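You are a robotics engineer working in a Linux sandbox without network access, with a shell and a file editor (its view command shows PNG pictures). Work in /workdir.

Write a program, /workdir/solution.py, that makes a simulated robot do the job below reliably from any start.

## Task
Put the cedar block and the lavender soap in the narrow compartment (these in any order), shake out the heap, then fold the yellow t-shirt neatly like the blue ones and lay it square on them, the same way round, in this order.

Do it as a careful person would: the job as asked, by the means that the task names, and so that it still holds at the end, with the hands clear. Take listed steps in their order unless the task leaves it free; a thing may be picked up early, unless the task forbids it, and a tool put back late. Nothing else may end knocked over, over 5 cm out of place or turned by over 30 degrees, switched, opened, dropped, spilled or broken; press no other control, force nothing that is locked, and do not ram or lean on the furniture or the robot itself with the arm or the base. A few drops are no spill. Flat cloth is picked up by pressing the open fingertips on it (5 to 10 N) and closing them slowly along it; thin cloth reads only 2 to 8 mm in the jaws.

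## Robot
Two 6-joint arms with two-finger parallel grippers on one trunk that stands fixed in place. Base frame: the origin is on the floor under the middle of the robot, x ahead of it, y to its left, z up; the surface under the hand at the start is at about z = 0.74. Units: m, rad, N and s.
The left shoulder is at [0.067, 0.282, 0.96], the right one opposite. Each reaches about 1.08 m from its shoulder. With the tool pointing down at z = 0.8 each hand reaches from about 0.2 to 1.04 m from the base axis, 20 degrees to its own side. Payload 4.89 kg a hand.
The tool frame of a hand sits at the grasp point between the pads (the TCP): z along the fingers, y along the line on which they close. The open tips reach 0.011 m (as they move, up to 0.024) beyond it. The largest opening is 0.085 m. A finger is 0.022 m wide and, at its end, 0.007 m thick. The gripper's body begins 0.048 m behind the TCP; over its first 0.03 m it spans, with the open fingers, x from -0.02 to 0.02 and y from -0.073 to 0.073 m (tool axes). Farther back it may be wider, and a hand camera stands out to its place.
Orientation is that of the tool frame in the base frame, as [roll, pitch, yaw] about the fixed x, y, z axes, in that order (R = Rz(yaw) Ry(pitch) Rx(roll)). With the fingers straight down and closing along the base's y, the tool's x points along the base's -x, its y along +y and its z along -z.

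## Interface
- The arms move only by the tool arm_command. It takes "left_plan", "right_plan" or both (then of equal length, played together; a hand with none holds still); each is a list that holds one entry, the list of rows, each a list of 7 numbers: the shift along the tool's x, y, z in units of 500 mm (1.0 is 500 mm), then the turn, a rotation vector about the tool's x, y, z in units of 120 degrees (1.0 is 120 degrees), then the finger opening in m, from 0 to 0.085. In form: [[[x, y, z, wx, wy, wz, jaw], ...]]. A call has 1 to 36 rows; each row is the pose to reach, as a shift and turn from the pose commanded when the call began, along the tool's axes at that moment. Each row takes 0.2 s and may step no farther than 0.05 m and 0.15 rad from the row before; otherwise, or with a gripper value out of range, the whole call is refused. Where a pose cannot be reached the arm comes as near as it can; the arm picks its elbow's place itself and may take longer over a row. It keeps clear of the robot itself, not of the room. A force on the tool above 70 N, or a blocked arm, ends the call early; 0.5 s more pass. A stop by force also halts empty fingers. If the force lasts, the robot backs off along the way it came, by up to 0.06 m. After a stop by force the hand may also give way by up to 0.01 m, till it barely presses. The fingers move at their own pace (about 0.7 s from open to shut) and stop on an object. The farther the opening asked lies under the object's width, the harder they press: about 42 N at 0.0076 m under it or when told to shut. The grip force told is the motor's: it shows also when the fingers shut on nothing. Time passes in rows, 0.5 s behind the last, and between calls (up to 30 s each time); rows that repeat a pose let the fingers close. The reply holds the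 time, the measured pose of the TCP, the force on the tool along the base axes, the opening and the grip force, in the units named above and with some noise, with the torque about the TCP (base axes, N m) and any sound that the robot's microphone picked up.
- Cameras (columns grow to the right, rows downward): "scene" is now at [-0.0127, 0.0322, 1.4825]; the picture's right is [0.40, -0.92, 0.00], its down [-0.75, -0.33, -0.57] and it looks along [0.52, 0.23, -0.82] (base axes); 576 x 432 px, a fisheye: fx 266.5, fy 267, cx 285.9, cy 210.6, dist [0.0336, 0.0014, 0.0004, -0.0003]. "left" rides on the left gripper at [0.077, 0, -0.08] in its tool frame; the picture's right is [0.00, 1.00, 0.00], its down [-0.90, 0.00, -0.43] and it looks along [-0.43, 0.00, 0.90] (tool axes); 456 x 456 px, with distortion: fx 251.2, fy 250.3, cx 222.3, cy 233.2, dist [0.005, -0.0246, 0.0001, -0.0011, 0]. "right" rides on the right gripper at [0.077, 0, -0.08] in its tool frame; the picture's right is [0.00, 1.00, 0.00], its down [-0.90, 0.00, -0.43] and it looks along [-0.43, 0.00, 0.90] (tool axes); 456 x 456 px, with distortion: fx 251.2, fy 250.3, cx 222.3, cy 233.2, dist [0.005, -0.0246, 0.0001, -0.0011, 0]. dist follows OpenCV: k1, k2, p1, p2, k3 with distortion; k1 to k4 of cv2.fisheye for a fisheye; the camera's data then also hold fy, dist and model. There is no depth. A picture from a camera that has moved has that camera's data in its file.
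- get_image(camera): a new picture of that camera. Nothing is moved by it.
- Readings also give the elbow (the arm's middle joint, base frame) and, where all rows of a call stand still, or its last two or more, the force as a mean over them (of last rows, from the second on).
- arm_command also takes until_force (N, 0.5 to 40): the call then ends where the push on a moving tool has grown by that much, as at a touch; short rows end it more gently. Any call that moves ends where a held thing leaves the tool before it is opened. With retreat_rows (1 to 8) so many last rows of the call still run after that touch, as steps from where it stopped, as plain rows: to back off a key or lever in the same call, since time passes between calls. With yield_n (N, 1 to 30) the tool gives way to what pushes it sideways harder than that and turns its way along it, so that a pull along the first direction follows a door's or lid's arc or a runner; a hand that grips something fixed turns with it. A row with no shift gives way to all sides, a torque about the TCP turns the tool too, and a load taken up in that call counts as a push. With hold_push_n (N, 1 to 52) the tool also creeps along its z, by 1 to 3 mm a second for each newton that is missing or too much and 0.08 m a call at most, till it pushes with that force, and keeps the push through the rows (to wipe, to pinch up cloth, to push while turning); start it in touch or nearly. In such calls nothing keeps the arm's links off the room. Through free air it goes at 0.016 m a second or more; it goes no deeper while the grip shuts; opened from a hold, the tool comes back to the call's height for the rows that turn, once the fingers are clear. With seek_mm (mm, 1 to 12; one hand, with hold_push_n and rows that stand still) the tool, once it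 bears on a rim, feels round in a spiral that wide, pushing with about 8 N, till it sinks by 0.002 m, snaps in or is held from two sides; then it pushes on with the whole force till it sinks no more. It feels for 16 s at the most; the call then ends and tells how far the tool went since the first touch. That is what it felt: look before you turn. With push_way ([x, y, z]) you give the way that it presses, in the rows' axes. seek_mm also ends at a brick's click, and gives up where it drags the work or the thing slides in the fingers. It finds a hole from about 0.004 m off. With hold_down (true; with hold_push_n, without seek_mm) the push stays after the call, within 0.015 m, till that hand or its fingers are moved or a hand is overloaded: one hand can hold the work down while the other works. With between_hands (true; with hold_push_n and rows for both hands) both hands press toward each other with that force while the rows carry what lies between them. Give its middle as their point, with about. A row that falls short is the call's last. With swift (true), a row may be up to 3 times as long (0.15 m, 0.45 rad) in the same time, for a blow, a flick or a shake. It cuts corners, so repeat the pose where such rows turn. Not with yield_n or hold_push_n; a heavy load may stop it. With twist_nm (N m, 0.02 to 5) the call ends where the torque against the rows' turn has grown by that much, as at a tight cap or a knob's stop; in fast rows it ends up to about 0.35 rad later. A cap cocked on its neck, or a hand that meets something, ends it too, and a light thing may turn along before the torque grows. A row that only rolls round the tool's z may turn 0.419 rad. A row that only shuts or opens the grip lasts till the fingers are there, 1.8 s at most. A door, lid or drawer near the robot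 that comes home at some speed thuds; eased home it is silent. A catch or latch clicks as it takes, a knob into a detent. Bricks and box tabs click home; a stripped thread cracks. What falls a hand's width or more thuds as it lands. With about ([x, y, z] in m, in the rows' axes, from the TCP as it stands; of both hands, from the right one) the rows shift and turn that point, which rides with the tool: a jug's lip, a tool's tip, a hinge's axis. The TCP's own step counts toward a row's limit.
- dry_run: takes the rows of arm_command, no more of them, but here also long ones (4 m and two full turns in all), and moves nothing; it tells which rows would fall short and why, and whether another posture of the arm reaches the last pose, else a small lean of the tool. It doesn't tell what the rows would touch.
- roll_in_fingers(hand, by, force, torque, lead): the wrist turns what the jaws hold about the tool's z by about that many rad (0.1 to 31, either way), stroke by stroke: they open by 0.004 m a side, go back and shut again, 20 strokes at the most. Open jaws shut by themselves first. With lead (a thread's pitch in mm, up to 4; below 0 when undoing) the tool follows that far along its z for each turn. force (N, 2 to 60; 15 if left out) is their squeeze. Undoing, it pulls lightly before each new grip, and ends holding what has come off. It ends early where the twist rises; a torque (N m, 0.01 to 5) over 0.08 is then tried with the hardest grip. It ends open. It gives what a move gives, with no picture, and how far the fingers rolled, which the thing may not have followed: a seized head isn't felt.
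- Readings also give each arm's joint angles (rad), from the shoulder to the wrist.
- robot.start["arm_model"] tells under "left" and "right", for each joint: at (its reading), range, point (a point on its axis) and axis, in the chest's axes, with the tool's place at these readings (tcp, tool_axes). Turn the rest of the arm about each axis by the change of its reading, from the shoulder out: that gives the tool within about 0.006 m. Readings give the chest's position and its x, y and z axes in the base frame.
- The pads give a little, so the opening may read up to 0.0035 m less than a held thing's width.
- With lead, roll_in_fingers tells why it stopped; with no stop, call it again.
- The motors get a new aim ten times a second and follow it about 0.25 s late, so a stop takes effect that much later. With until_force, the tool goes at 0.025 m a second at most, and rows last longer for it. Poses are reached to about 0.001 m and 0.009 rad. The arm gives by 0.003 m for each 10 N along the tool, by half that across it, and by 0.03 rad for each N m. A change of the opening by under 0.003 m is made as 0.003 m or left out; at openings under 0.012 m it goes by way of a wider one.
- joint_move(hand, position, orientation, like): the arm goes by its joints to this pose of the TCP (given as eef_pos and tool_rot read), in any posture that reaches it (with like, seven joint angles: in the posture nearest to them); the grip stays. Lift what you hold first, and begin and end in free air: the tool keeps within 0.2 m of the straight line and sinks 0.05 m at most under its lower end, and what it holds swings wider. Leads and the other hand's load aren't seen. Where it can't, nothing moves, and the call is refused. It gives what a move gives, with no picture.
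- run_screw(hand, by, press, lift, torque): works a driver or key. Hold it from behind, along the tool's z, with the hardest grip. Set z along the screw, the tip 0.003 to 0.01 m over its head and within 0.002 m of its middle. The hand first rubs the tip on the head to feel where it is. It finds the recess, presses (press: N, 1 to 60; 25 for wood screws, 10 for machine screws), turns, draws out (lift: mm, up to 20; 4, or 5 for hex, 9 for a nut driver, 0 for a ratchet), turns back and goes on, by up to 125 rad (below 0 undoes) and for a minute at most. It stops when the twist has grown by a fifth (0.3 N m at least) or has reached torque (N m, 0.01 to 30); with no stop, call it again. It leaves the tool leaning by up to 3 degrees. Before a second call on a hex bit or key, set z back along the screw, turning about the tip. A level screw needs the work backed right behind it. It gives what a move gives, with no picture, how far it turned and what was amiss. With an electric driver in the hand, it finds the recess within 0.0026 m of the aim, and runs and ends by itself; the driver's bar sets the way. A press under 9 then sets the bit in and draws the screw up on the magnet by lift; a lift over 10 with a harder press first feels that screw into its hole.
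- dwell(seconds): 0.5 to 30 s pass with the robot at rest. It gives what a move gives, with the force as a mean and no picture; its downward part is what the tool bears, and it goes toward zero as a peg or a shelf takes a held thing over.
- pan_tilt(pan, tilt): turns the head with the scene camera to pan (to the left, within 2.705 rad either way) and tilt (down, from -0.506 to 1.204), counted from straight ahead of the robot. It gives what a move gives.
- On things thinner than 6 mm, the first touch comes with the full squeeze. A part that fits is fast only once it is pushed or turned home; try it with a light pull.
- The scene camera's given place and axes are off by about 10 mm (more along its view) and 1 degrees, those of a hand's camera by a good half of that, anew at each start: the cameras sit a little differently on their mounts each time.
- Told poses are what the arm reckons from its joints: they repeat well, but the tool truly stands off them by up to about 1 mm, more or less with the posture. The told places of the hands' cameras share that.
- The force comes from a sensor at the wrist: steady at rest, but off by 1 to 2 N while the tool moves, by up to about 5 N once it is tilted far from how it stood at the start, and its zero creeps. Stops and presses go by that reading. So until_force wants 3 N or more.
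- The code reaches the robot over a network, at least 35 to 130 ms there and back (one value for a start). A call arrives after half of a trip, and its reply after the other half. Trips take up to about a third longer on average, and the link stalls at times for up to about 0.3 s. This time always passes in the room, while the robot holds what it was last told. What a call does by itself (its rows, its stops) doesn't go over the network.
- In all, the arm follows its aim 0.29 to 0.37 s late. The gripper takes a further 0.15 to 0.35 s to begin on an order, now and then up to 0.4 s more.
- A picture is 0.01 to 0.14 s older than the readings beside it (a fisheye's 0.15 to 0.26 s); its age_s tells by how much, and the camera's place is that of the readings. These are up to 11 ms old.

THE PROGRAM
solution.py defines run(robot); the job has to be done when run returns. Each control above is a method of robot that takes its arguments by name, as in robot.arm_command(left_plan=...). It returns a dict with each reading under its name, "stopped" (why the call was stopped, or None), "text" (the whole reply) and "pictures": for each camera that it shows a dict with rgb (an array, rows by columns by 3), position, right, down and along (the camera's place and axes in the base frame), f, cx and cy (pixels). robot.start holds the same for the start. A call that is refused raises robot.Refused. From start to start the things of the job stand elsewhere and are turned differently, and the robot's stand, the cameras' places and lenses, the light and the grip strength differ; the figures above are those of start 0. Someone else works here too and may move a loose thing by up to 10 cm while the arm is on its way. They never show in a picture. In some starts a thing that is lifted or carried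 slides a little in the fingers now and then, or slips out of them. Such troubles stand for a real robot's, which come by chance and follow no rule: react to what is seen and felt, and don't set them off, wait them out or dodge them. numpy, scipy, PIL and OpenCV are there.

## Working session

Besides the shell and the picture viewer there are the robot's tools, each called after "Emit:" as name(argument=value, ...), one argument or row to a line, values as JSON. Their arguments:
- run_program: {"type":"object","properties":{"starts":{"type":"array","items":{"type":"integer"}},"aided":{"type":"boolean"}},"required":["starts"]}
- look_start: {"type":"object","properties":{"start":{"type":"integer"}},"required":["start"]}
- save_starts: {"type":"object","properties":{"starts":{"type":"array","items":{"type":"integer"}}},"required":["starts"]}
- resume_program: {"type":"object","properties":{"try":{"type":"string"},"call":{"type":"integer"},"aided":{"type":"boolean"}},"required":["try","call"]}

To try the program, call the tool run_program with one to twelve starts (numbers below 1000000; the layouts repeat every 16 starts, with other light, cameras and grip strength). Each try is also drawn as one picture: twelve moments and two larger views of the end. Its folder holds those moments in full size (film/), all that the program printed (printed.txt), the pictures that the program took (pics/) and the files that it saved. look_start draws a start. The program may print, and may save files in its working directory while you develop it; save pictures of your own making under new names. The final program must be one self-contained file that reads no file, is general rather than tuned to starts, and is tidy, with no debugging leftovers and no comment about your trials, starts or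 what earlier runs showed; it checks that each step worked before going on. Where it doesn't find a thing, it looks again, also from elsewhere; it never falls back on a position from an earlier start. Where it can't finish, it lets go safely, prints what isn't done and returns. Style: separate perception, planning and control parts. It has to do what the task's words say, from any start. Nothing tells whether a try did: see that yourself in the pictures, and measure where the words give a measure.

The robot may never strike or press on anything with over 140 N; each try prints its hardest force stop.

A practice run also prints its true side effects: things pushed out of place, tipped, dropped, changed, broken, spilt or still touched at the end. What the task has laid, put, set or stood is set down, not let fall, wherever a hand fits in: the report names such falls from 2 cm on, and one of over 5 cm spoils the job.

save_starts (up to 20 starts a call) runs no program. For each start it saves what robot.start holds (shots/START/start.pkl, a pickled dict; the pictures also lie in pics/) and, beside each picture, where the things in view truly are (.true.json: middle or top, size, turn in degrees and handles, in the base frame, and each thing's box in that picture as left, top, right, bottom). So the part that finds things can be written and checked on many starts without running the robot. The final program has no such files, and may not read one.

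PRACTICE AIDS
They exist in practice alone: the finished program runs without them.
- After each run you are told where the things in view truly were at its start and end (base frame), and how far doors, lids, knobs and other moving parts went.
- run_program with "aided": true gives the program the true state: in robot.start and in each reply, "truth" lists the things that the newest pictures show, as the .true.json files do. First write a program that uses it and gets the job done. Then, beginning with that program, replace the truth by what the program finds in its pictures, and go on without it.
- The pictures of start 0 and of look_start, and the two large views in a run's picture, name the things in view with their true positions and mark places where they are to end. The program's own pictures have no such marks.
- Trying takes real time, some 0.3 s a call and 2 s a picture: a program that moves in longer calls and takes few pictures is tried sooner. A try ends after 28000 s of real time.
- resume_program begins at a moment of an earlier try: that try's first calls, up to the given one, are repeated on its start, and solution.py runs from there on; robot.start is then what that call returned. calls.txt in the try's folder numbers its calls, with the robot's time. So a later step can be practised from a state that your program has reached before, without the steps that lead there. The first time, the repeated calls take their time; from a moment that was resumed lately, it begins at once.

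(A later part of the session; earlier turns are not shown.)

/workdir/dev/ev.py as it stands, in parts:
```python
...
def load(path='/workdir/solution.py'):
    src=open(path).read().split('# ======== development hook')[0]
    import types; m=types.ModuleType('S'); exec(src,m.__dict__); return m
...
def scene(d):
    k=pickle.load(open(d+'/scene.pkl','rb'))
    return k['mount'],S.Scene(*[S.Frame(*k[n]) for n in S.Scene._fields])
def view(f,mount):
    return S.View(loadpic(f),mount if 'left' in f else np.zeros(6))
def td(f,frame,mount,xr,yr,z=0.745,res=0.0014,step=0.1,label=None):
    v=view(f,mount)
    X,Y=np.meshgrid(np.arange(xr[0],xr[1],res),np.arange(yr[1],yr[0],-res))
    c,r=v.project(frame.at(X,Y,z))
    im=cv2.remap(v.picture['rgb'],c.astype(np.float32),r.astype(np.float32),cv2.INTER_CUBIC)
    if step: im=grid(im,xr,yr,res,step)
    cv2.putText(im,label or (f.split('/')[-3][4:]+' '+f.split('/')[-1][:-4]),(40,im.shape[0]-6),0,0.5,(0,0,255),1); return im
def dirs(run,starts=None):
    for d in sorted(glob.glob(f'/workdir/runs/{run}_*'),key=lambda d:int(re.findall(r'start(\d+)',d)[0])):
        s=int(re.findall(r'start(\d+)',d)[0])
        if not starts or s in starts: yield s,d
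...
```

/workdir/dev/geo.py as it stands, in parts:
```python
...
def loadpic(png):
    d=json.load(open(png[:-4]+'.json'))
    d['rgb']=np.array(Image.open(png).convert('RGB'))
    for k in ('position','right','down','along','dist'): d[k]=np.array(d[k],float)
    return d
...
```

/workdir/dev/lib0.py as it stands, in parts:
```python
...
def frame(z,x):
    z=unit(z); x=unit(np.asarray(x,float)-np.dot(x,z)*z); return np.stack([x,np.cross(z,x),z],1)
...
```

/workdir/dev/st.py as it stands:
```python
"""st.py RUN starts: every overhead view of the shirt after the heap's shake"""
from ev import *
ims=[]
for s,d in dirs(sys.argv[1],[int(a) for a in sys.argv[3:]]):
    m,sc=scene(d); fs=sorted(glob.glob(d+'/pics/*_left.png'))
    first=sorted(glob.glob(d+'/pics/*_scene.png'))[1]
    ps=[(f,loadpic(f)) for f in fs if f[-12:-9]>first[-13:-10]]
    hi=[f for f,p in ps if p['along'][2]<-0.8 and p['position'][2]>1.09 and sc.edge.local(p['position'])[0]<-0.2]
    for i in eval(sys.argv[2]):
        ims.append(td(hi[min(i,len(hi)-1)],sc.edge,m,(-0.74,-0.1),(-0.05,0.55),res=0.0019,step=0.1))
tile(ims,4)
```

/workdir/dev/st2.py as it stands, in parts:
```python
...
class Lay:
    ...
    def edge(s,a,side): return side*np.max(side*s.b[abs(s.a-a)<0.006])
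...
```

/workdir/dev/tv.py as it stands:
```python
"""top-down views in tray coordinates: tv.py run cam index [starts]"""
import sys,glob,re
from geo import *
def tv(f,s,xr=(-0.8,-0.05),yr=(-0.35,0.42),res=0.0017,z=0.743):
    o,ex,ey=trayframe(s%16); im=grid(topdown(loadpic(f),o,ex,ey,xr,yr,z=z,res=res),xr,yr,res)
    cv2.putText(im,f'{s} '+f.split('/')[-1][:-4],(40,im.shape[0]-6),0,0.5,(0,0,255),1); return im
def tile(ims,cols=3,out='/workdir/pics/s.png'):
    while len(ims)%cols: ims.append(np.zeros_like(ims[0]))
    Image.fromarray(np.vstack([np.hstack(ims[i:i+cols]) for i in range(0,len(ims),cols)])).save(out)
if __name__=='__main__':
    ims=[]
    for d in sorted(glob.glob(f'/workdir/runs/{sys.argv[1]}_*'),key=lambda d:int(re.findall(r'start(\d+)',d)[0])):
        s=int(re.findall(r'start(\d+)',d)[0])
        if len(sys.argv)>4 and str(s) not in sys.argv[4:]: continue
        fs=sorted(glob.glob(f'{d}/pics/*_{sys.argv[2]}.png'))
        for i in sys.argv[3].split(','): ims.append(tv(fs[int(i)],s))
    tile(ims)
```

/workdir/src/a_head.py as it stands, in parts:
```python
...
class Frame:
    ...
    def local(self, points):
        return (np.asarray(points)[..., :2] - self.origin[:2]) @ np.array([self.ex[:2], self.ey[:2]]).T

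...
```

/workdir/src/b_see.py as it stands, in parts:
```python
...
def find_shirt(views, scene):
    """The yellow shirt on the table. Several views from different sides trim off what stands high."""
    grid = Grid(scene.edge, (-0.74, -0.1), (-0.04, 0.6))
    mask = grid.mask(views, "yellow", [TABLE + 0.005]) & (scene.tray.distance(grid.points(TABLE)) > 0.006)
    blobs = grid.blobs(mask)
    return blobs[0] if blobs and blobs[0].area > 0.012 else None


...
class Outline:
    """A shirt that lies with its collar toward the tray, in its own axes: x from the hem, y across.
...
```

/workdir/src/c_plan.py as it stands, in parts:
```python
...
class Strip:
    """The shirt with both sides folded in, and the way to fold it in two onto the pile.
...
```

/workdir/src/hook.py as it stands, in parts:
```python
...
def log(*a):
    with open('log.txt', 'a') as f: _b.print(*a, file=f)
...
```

View /workdir/pics/s1.png

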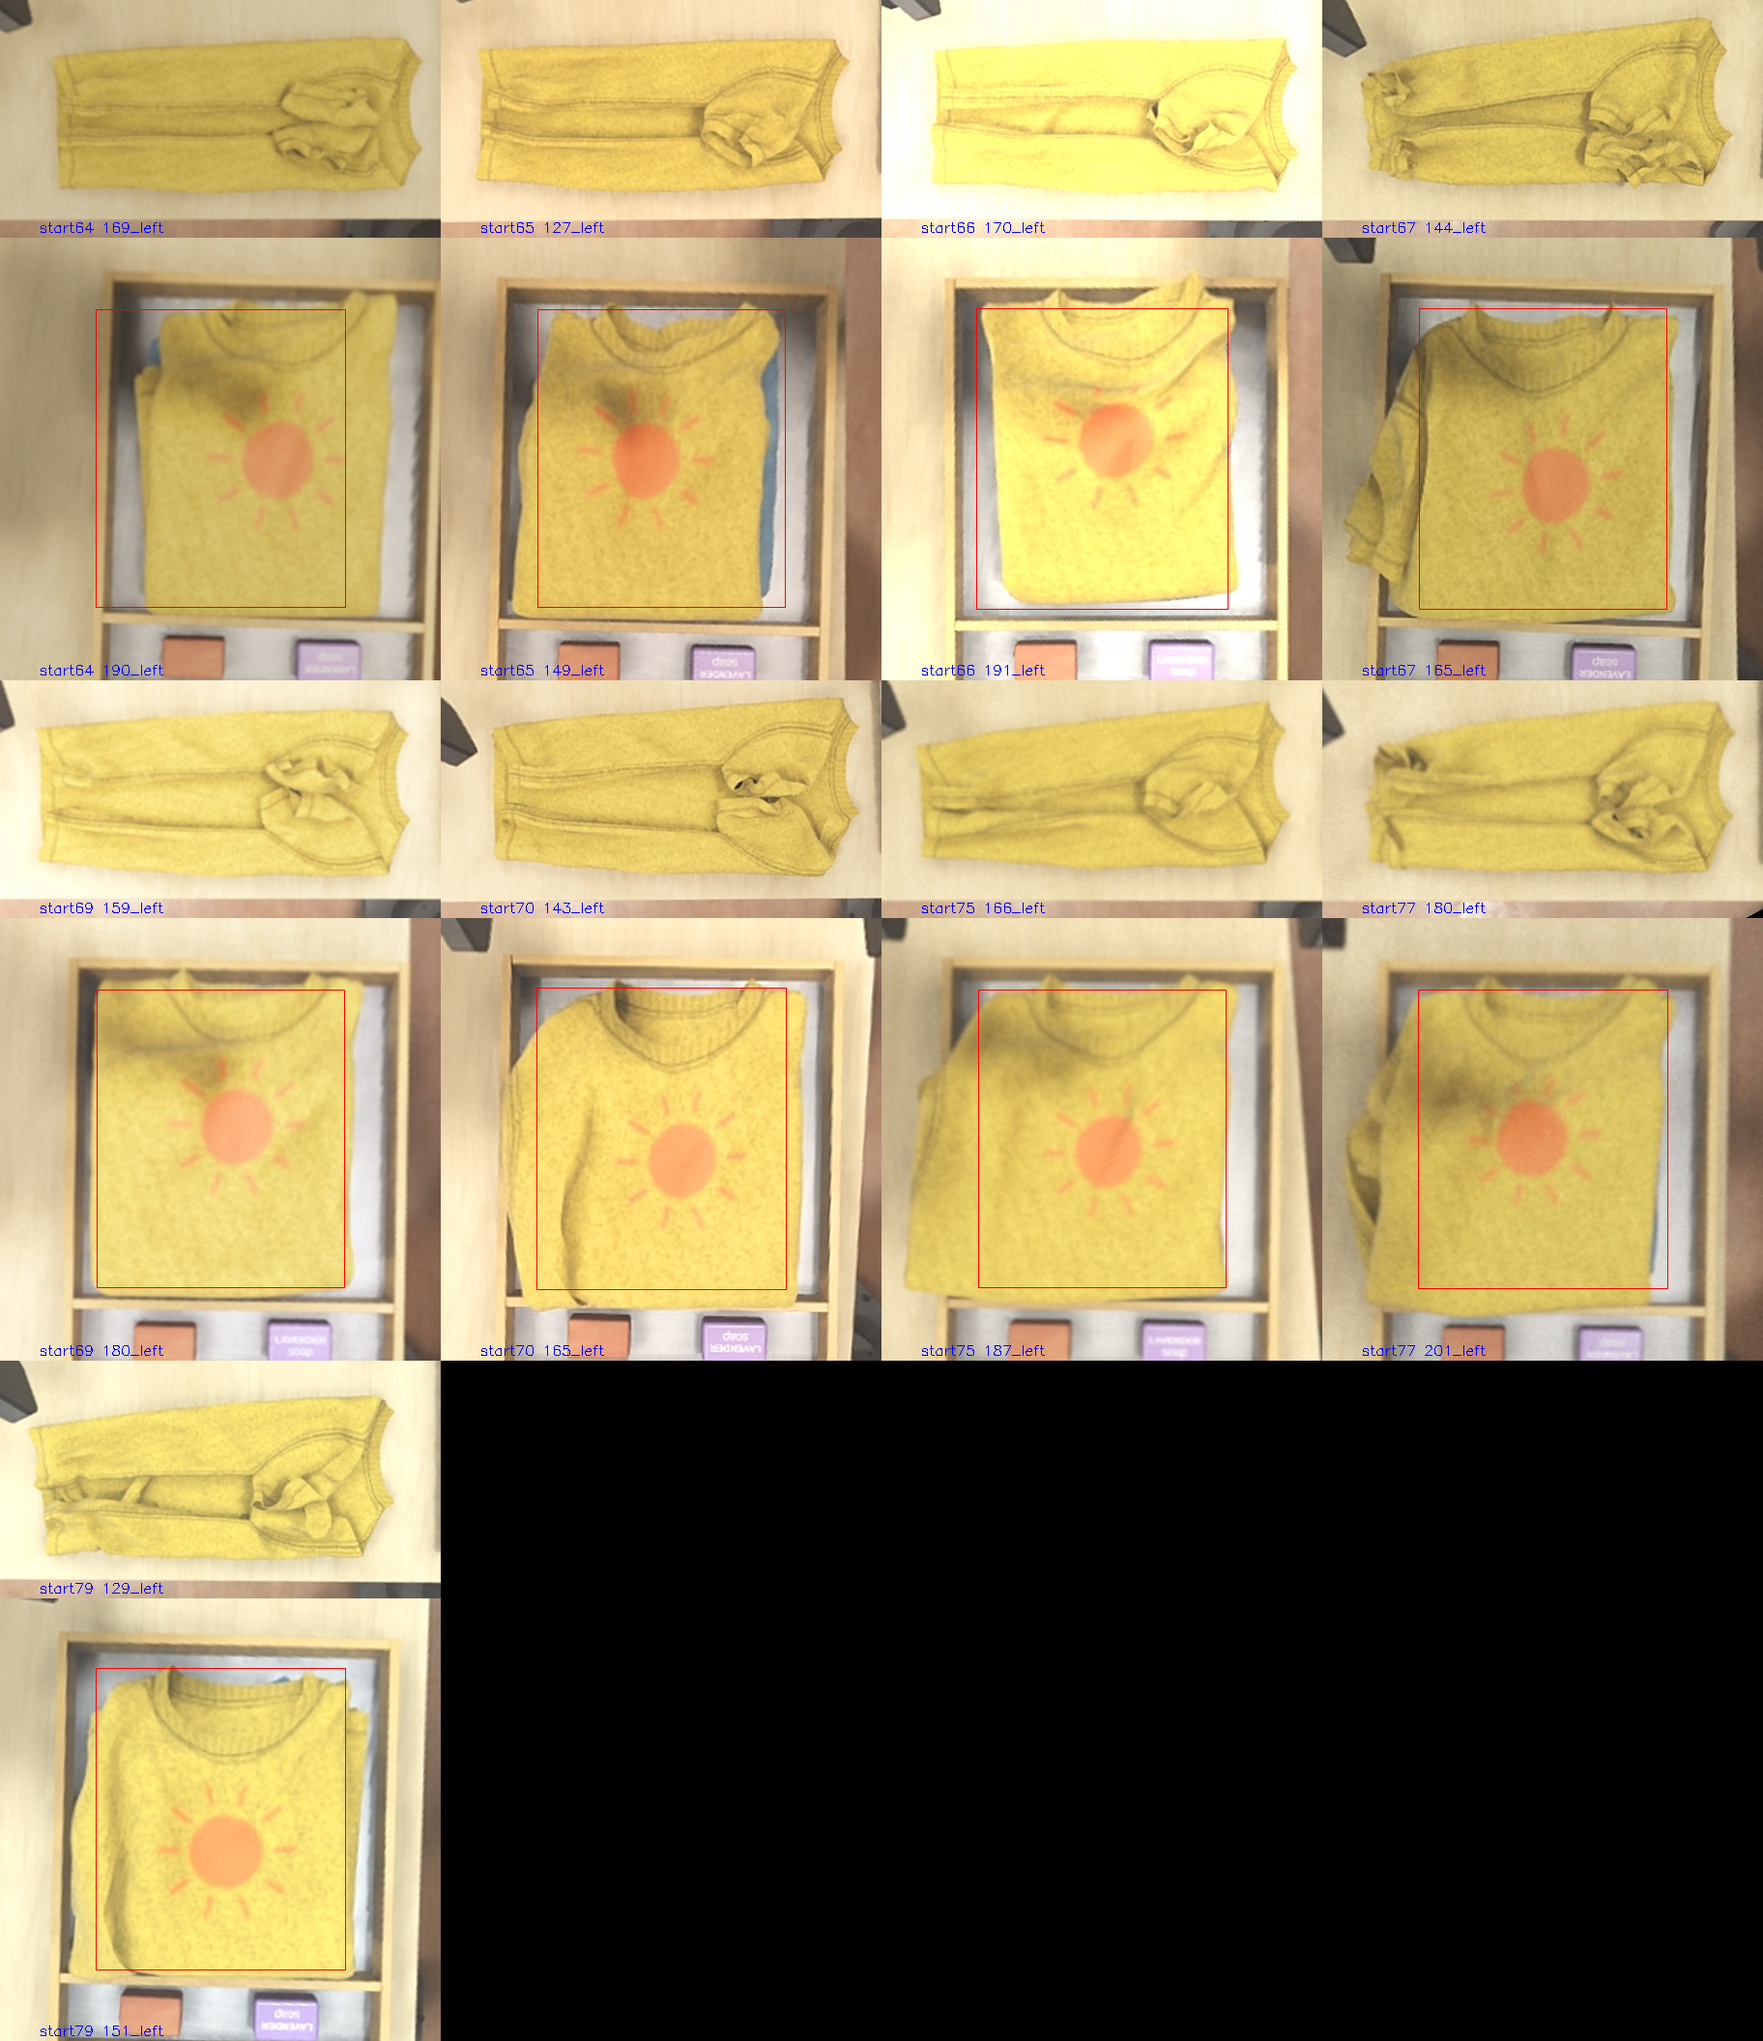

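View /workdir/pics/s2.png

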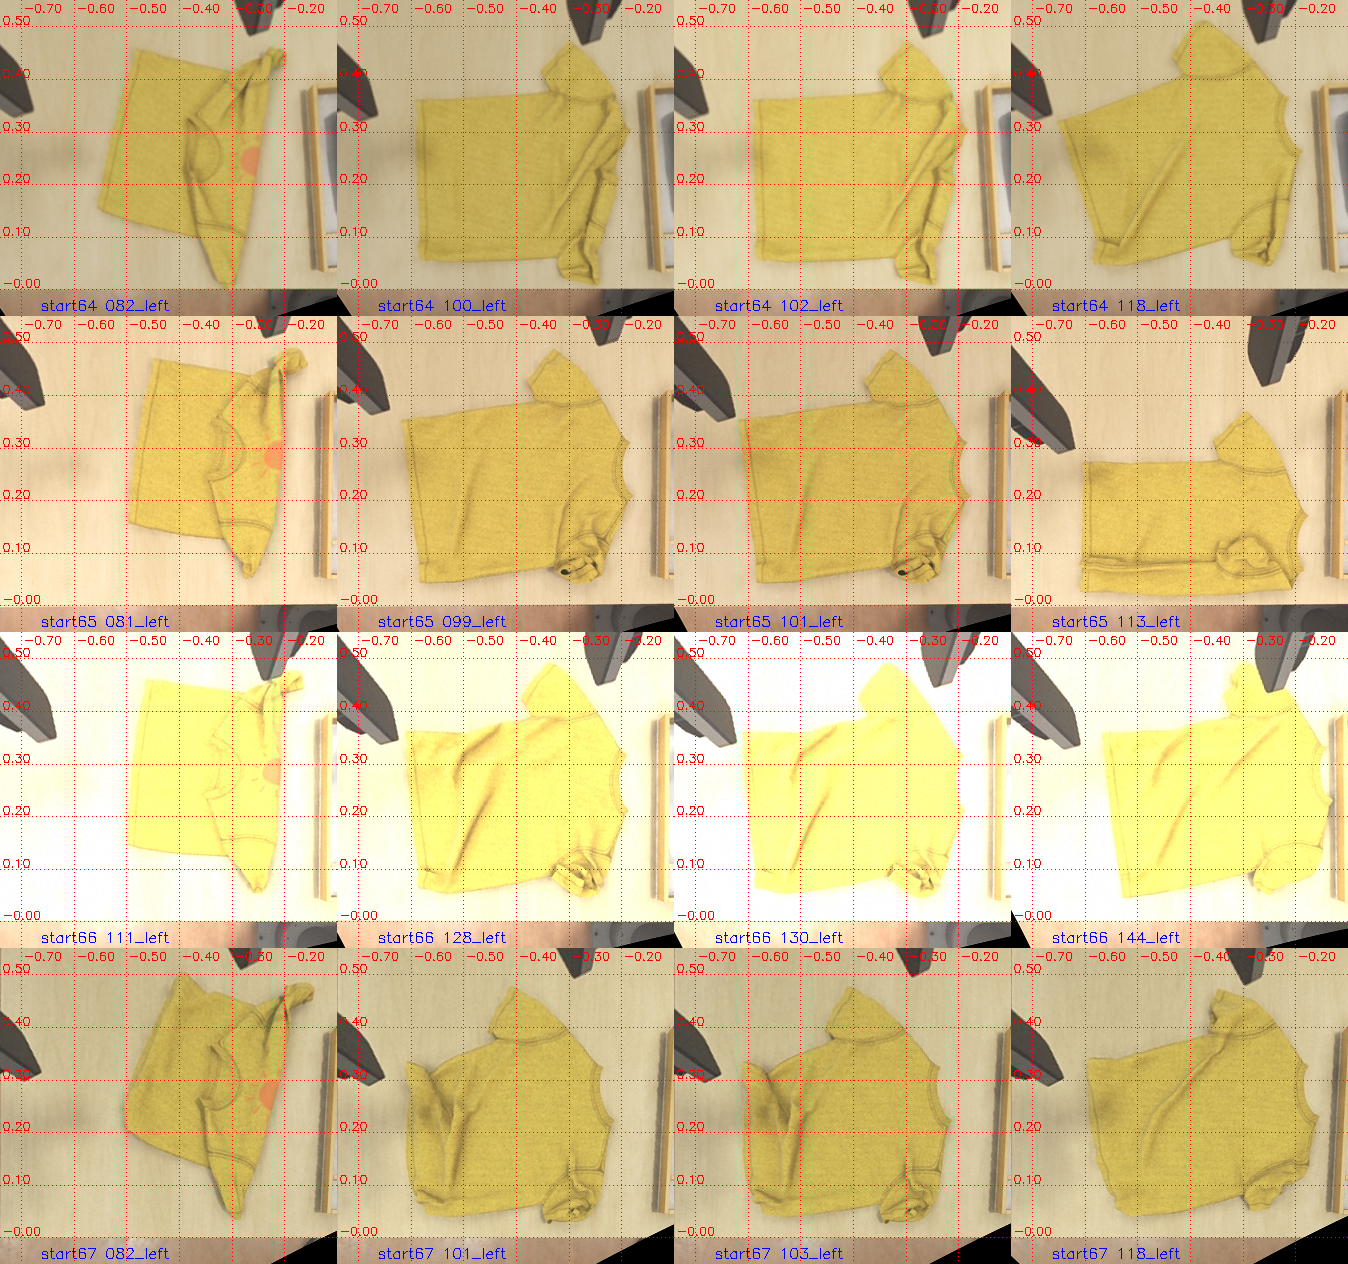

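```bash
cd /workdir/dev; python st.py 015 '[1,3,4,5]' 69 70 75 79; cp ../pics/s.png ../pics/s1.png; python st.py 015 '[0,1,2,3]' 68 71 77; cp ../pics/s.png ../pics/s2.png; grep -n -E "smooth_sh" ../runs/015_start64/log.txt | cut -c1-250; for s in 64 65 66 67 69 70 75 77 79; do echo $s; grep -E "lay_strip" ../runs/015_start$s/log.txt | sed -n '5,6p' | cut -c1-220; done
```

```text
75:t=185.6 real=795 smooth_shoulders n=21 {} l:[0.56  0.011 0.889] F[-0.  0. -0.] gap 0.0331 r:[ 0.882 -0.185  0.889] F[-1. -0.  0.] gap 0.0337  
76:t=187.2 real=800 smooth_shoulders n=5 {} l:[ 0.612 -0.02   0.748] F[ 0. -0.  1.] gap 0.0331 r:[ 0.829 -0.152  0.748] F[0. 0. 0.] gap 0.0337  
77:t=188.9 real=812 smooth_shoulders n=5 {'hold_push_n': 7} l:[ 0.613 -0.021  0.743] F[-2.  1.  7.] gap 0.0331 r:[ 0.83  -0.151  0.742] F[-0.  0.  7.] gap 0.0337  
78:t=194.6 real=861 smooth_shoulders n=1 {'hold_push_n': 7} l:[ 0.614 -0.02   0.743] F[-1.  0.  9.] gap 0.0029 r:[ 0.83  -0.151  0.743] F[ 0. -0.  6.] gap 0.0023  
79:t=196.9 real=879 smooth_shoulders n=7 {} l:[0.652 0.081 0.947] F[ 0. -1. -0.] gap 0.0029 r:[ 0.894 -0.038  0.947] F[-1.  0. -1.] gap 0.0023  
80:t=198.8 real=895 smooth_shoulders n=6 {'swift': True} l:[0.653 0.08  0.95 ] F[ 0.  0. -0.] gap 0.0029 r:[ 0.895 -0.038  0.952] F[-1.  0.  0.] gap 0.0023  
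81:   TRUE smooth_shoulders [-0.519  0.044  0.744] [-0.611  0.333  0.743] [-0.349  0.429  0.874] [-0.259  0.112  0.867] [-0.344  0.264  0.968] open 0.52 top 0.977 corners [-0.611  0.333] [-0.519  0.044] [-0.251  0.11 ] [-0.356  0.44 ]
82:t=201.4 real=918 smooth_shoulders n=9 {} l:[ 0.578 -0.071  0.751] F[3. 2. 0.] gap 0.0023 r:[ 0.819 -0.189  0.751] F[-1.  0.  0.] gap 0.0023  
83:t=202.9 real=931 smooth_shoulders n=1 {} l:[ 0.578 -0.072  0.755] F[-0.  0. -1.] gap 0.0295 r:[ 0.82  -0.189  0.754] F[-1. -0.  0.] gap 0.0301  
84:t=204.3 real=941 smooth_shoulders n=3 {} l:[ 0.569 -0.089  0.839] F[-1.  0. -0.] gap 0.0295 r:[ 0.81  -0.206  0.839] F[-0. -0.  0.] gap 0.0304  
64
t=283.7 real=1322 lay_strip n=19 {} l:[0.468 0.083 0.888] F[-0.  0.  0.] gap 0.0403 r:[ 0.648 -0.105  0.885] F[-0. -0.  0.] gap 0.0400  
t=285.4 real=1326 lay_strip n=5 {} l:[0.509 0.039 0.747] F[-0.  0.  1.] gap 0.0403 r:[ 0.606 -0.06   0.747] F[-0. -0.  0.] gap 0.0400  
65
t=217.0 real=1011 lay_strip n=32 {} l:[ 0.606 -0.274  1.241] F[-1. -1. -1.] gap 0.0028 r:[ 0.501 -0.379  1.239] F[ 1.  1. -1.] gap 0.0025  
   TRUE lay_strip [-0.058  0.19   0.85 ] [0.01  0.166 0.845] [0.103 0.109 1.123] [-0.037  0.16   1.121] [0.008 0.1   1.244] open 0.11 top 1.255 corners [-0.095  0.108] [0.103 0.109] [0.074 0.161] [-0.112  0.162]
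66
t=261.2 real=1180 lay_strip n=32 {} l:[ 0.597 -0.274  1.226] F[-0. -1. -1.] gap 0.0032 r:[ 0.498 -0.385  1.228] F[ 0.  1. -1.] gap 0.0035  
   TRUE lay_strip [-0.006  0.17   0.85 ] [0.008 0.153 0.845] [0.076 0.139 1.123] [-0.04   0.144  1.149] [0.006 0.1   1.231] open 0.09 top 1.245 corners [-0.055  0.181] [-0.103  0.109] [0.093 0.111] [0.062 0.182]
67
t=253.3 real=1272 lay_strip n=33 {} l:[ 0.711 -0.161  1.239] F[-1.  1.  2.] gap 0.0015 r:[ 0.601 -0.27   1.24 ] F[ 0. -0. -0.] gap 0.0030  
   TRUE lay_strip [-0.063  0.15   0.814] [-0.001  0.128  0.851] [0.108 0.137 1.142] [-0.091  0.089  1.067] [-0.001  0.1    1.24 ] open 0.1 top 1.257 corners [-0.105  0.165] [-0.093  0.082] [0.097 0.11 ] [0.101 0.151]
69
t=264.0 real=1134 lay_strip n=32 {} l:[ 0.663 -0.21   1.234] F[-2. -0. -1.] gap 0.0024 r:[ 0.557 -0.314  1.235] F[ 1.  1. -1.] gap 0.0036  
   TRUE lay_strip [-0.042  0.191  0.858] [0.009 0.137 0.852] [0.094 0.124 1.132] [-0.056  0.145  1.145] [0.017 0.106 1.242] open 0.1 top 1.254 corners [-0.096  0.103] [0.099 0.096] [0.093 0.137] [-0.052  0.185]
70
t=251.8 real=1155 lay_strip n=32 {} l:[ 0.723 -0.091  1.237] F[-1.  0. -0.] gap 0.0024 r:[ 0.619 -0.209  1.238] F[0. 1. 0.] gap 0.0024  
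   TRUE lay_strip [-0.1    0.11   0.824] [0.03  0.146 0.848] [0.084 0.137 1.131] [-0.064  0.148  1.093] [0.004 0.097 1.253] open 0.11 top 1.26 corners [-0.114  0.151] [-0.129  0.1  ] [0.097 0.099] [0.08  0.158]
75
t=299.9 real=1373 lay_strip n=36 {} l:[ 0.677 -0.204  1.238] F[-1.  1. -2.] gap 0.0020 r:[ 0.564 -0.302  1.24 ] F[ 1.  0. -1.] gap 0.0020  
   TRUE lay_strip [-0.137  0.123  0.823] [-0.009  0.138  0.847] [0.103 0.134 1.147] [-0.066  0.147  1.089] [0.003 0.101 1.246] open 0.09 top 1.26 corners [-0.139  0.114] [0.095 0.101] [0.085 0.156] [-0.144  0.135]
77
t=321.2 real=1361 lay_strip n=32 {} l:[ 0.778 -0.159  1.24 ] F[-1.  0.  0.] gap 0.0024 r:[ 0.671 -0.278  1.239] F[0. 0. 0.] gap 0.0032  
   TRUE lay_strip [-0.13   0.133  0.848] [0.014 0.166 0.848] [0.078 0.125 1.133] [-0.123  0.116  1.094] [0.007 0.099 1.242] open 0.11 top 1.25 corners [-0.141  0.149] [-0.141  0.107] [0.095 0.111] [0.083 0.169]
79
t=227.3 real=1061 lay_strip n=33 {} l:[ 0.636 -0.155  1.227] F[-1. -1. -1.] gap 0.0023 r:[ 0.539 -0.259  1.227] F[ 1.  2. -1.] gap 0.0032  
   TRUE lay_strip [-0.119  0.118  0.809] [0.024 0.123 0.82 ] [0.059 0.14  1.102] [-0.053  0.127  1.066] [0.017 0.108 1.235] open 0.09 top 1.245 corners [-0.119  0.164] [-0.116  0.095] [0.092 0.108] [0.066 0.155]
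```

View /workdir/pics/s1.png

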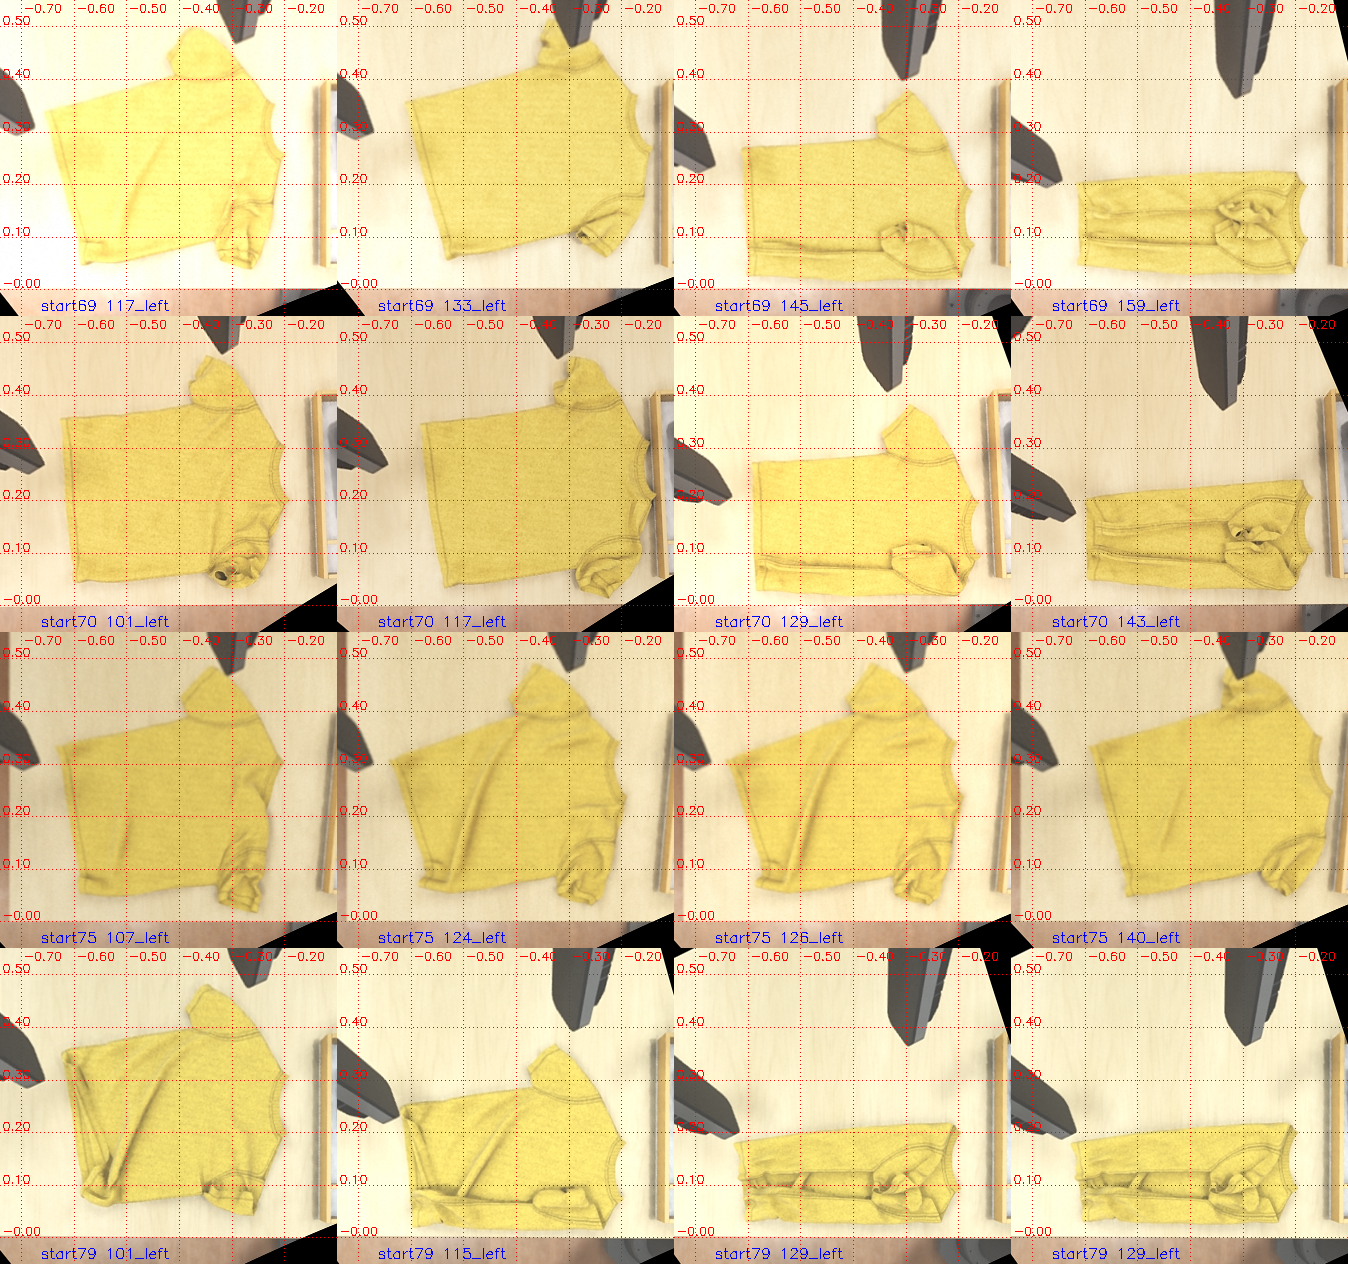

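View /workdir/pics/s2.png

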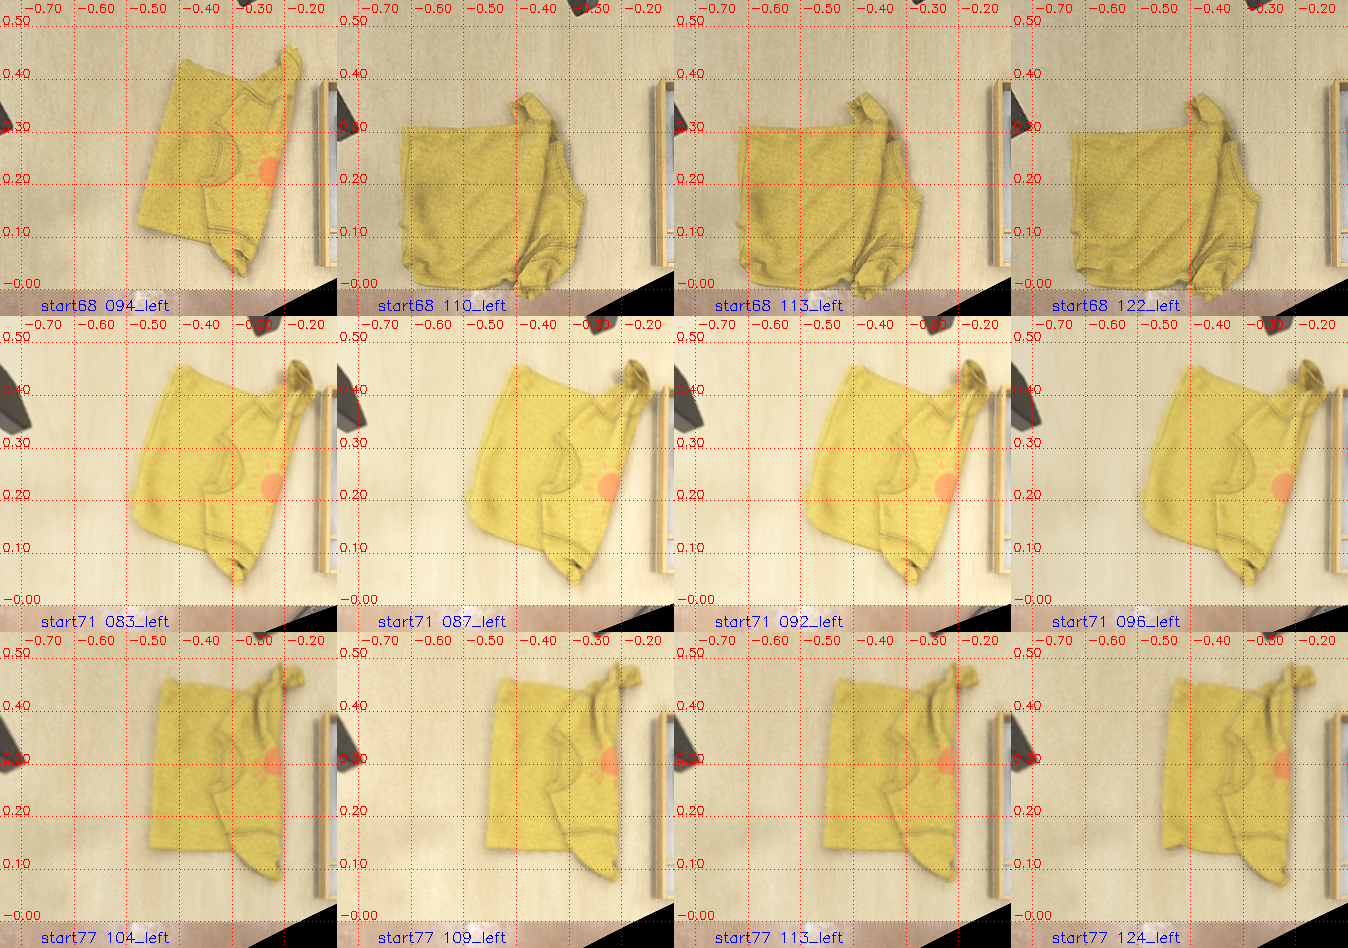

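```bash
cd /workdir/dev; cat > sp.py <<'EOF'
"""sp.py RUN starts: strip top with the fingers' footprints"""
from ev import *
ims=[]
for s,d in dirs(sys.argv[1],[int(a) for a in sys.argv[2:]]):
    m,sc=scene(d); fs=sorted(glob.glob(d+'/pics/*_left.png'))
    L=open(d+'/log.txt').read(); S2=load(); S2.__dict__.update(eval(re.findall(r'VARIANT (.*)',L)[0]))
    ps=[loadpic(f) for f in fs]
    hi=[(f,p) for f,p in zip(fs,ps) if p['along'][2]<-0.9 and p['position'][2]>1.09]
    f=[f for f,p in hi if sc.edge.local(p['position'])[0]<-0.25][-1]
    o=S2.Outline(S2.find_shirt([view(f,m)],sc),sc.edge); st=S2.Strip(o)
    xr,yr,res=(0.25,0.47),(-0.13,0.13),0.0005
    a=td(f,o.frame,m,xr,yr,res=res,step=0)
    px=lambda p:(int((p[0]-xr[0])/res),int((yr[1]-p[1])/res))
    for h,g in st.grips.items():
        c=o.frame.local(g.tip)
        for sg in (-1,1): cv2.rectangle(a,px(c+[sg*g.opening/2,-0.011]),px(c+[sg*(g.opening/2+0.007),0.011]),(255,0,0),1)
    cv2.line(a,px((0.25,0)),px((0.47,0)),(0,0,255),1)
    ims.append(a)
tile(ims,4)
EOF
python sp.py 015 64 65 66 69 67 70 75 79;  for s in 64 65 66 69 70 79; do echo $s; grep -E "TRUE" ../runs/015_start$s/log.txt | tail -4 | cut -c1-250; done
```

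```text
64
   TRUE lay_strip [-0.045  0.068  0.796] [0.002 0.055 0.798] [0.08  0.039 0.789] [-0.054  0.002  0.803] [0.005 0.079 0.82 ] open 0.26 top 0.832 corners [-0.09   0.087] [-0.086 -0.111] [ 0.082 -0.115] [0.091 0.09 ]
   TRUE lay_strip [-0.045  0.068  0.796] [0.002 0.055 0.798] [0.08  0.039 0.789] [-0.054  0.002  0.803] [0.005 0.079 0.82 ] open 0.26 top 0.832 corners [-0.09   0.087] [-0.086 -0.111] [ 0.082 -0.115] [0.091 0.09 ]
   TRUE stack [-0.041  0.068  0.798] [0.003 0.054 0.799] [0.082 0.037 0.79 ] [-0.053  0.001  0.804] [0.015 0.111 0.788] open 0.28 top 0.823 corners [-0.075  0.099] [-0.086 -0.111] [ 0.083 -0.116] [0.09  0.113]
   TRUE  [-0.031  0.31   0.798] [0.013 0.299 0.799] [0.093 0.289 0.79 ] [-0.038  0.242  0.804] [0.021 0.356 0.788] open 0.28 top 0.823 corners [-0.068  0.338] [-0.063  0.128] [0.106 0.136] [0.095 0.364]
65
   TRUE lay_strip [-0.092  0.064  0.788] [0.008 0.058 0.793] [0.071 0.031 0.801] [-0.059  0.005  0.804] [0.009 0.082 0.817] open 0.25 top 0.83 corners [-0.095  0.084] [-0.11  -0.108] [ 0.069 -0.11 ] [0.09  0.085]
   TRUE lay_strip [-0.092  0.064  0.788] [0.008 0.058 0.793] [0.071 0.031 0.801] [-0.059  0.005  0.804] [0.009 0.082 0.817] open 0.25 top 0.83 corners [-0.095  0.084] [-0.11  -0.108] [ 0.069 -0.11 ] [0.09  0.085]
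   TRUE stack [-0.09   0.063  0.788] [0.007 0.057 0.794] [0.071 0.031 0.801] [-0.059  0.004  0.804] [0.009 0.1   0.798] open 0.26 top 0.824 corners [-0.076  0.109] [-0.11  -0.108] [ 0.069 -0.111] [0.082 0.095]
   TRUE  [-0.088  0.31   0.788] [0.008 0.304 0.794] [0.073 0.279 0.801] [-0.057  0.251  0.804] [0.009 0.347 0.798] open 0.26 top 0.824 corners [-0.075  0.355] [-0.107  0.138] [0.073 0.137] [0.083 0.344]
66
   TRUE lay_strip [-0.005  0.065  0.796] [0.006 0.064 0.793] [0.066 0.05  0.803] [-0.024  0.057  0.799] [0.007 0.08  0.82 ] open 0.24 top 0.832 corners [-0.102  0.085] [-0.081 -0.096] [ 0.081 -0.098] [0.093 0.092]
   TRUE lay_strip [-0.005  0.065  0.796] [0.006 0.064 0.793] [0.066 0.05  0.803] [-0.024  0.057  0.799] [0.007 0.08  0.82 ] open 0.24 top 0.832 corners [-0.101  0.086] [-0.081 -0.096] [ 0.081 -0.098] [0.093 0.092]
   TRUE stack [-0.005  0.064  0.8  ] [0.006 0.064 0.795] [0.067 0.049 0.807] [-0.025  0.057  0.801] [0.011 0.116 0.788] open 0.27 top 0.834 corners [-0.094  0.109] [-0.081 -0.096] [ 0.08  -0.099] [0.09  0.108]
   TRUE  [0.002 0.301 0.8  ] [0.013 0.302 0.795] [0.074 0.29  0.807] [-0.018  0.293  0.801] [0.015 0.354 0.788] open 0.27 top 0.834 corners [-0.089  0.342] [-0.067  0.138] [0.095 0.143] [0.095 0.35 ]
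69
   TRUE lay_strip [-0.046  0.049  0.794] [0.013 0.049 0.795] [0.071 0.053 0.799] [-0.053  0.047  0.802] [0.016 0.091 0.817] open 0.27 top 0.827 corners [-0.092  0.095] [-0.093 -0.11 ] [ 0.084 -0.106] [0.101 0.089]
   TRUE lay_strip [-0.046  0.049  0.794] [0.013 0.049 0.795] [0.071 0.053 0.799] [-0.053  0.047  0.802] [0.016 0.091 0.817] open 0.27 top 0.827 corners [-0.092  0.095] [-0.093 -0.11 ] [ 0.084 -0.106] [0.102 0.088]
   TRUE stack [-0.046  0.049  0.795] [0.013 0.049 0.795] [0.071 0.053 0.801] [-0.053  0.047  0.803] [0.012 0.119 0.784] open 0.31 top 0.822 corners [-0.096  0.112] [-0.093 -0.111] [ 0.084 -0.106] [0.097 0.118]
   TRUE  [-0.041  0.289  0.795] [0.018 0.29  0.795] [0.076 0.294 0.801] [-0.047  0.287  0.803] [0.016 0.36  0.784] open 0.31 top 0.822 corners [-0.091  0.352] [-0.086  0.128] [0.092 0.136] [0.101 0.36 ]
70
   TRUE lay_strip [-0.098  0.051  0.767] [0.024 0.055 0.794] [0.055 0.038 0.796] [-0.08  -0.028  0.809] [0.006 0.092 0.831] open 0.31 top 0.845 corners [-0.09   0.087] [-0.096 -0.122] [ 0.091 -0.123] [0.098 0.092]
   TRUE lay_strip [-0.098  0.051  0.767] [0.024 0.055 0.794] [0.055 0.038 0.796] [-0.08  -0.028  0.809] [0.006 0.092 0.832] open 0.31 top 0.845 corners [-0.09   0.087] [-0.096 -0.122] [ 0.091 -0.123] [0.099 0.091]
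   TRUE stack [-0.098  0.051  0.767] [0.024 0.055 0.795] [0.056 0.039 0.797] [-0.08  -0.028  0.809] [0.012 0.109 0.788] open 0.33 top 0.827 corners [-0.092  0.085] [-0.095 -0.122] [ 0.091 -0.123] [0.095 0.104]
   TRUE  [-0.11   0.3    0.767] [0.012 0.311 0.795] [0.045 0.297 0.797] [-0.086  0.221  0.809] [-0.004  0.365  0.788] open 0.33 top 0.827 corners [-0.106  0.334] [-0.095  0.126] [0.091 0.139] [0.08  0.366]
79
   TRUE lay_strip [-0.091  0.069  0.75 ] [0.05  0.079 0.797] [0.042 0.015 0.796] [-0.046 -0.064  0.806] [0.019 0.09  0.815] open 0.3 top 0.828 corners [-0.11   0.071] [-0.109 -0.122] [ 0.096 -0.104] [0.107 0.078]
   TRUE lay_strip [-0.091  0.069  0.75 ] [0.05  0.08  0.797] [0.042 0.015 0.796] [-0.046 -0.064  0.806] [0.019 0.09  0.815] open 0.3 top 0.828 corners [-0.11   0.071] [-0.109 -0.122] [ 0.096 -0.104] [0.107 0.078]
   TRUE stack [-0.091  0.069  0.75 ] [0.05  0.08  0.796] [0.042 0.014 0.796] [-0.046 -0.065  0.805] [0.013 0.099 0.79 ] open 0.31 top 0.826 corners [-0.11   0.071] [-0.114 -0.117] [ 0.096 -0.104] [0.106 0.079]
   TRUE  [-0.094  0.296  0.75 ] [0.047 0.309 0.796] [0.04  0.244 0.796] [-0.046  0.163  0.805] [0.01  0.328 0.79 ] open 0.31 top 0.826 corners [-0.113  0.297] [-0.114  0.11 ] [0.096 0.127] [0.103 0.309]
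```

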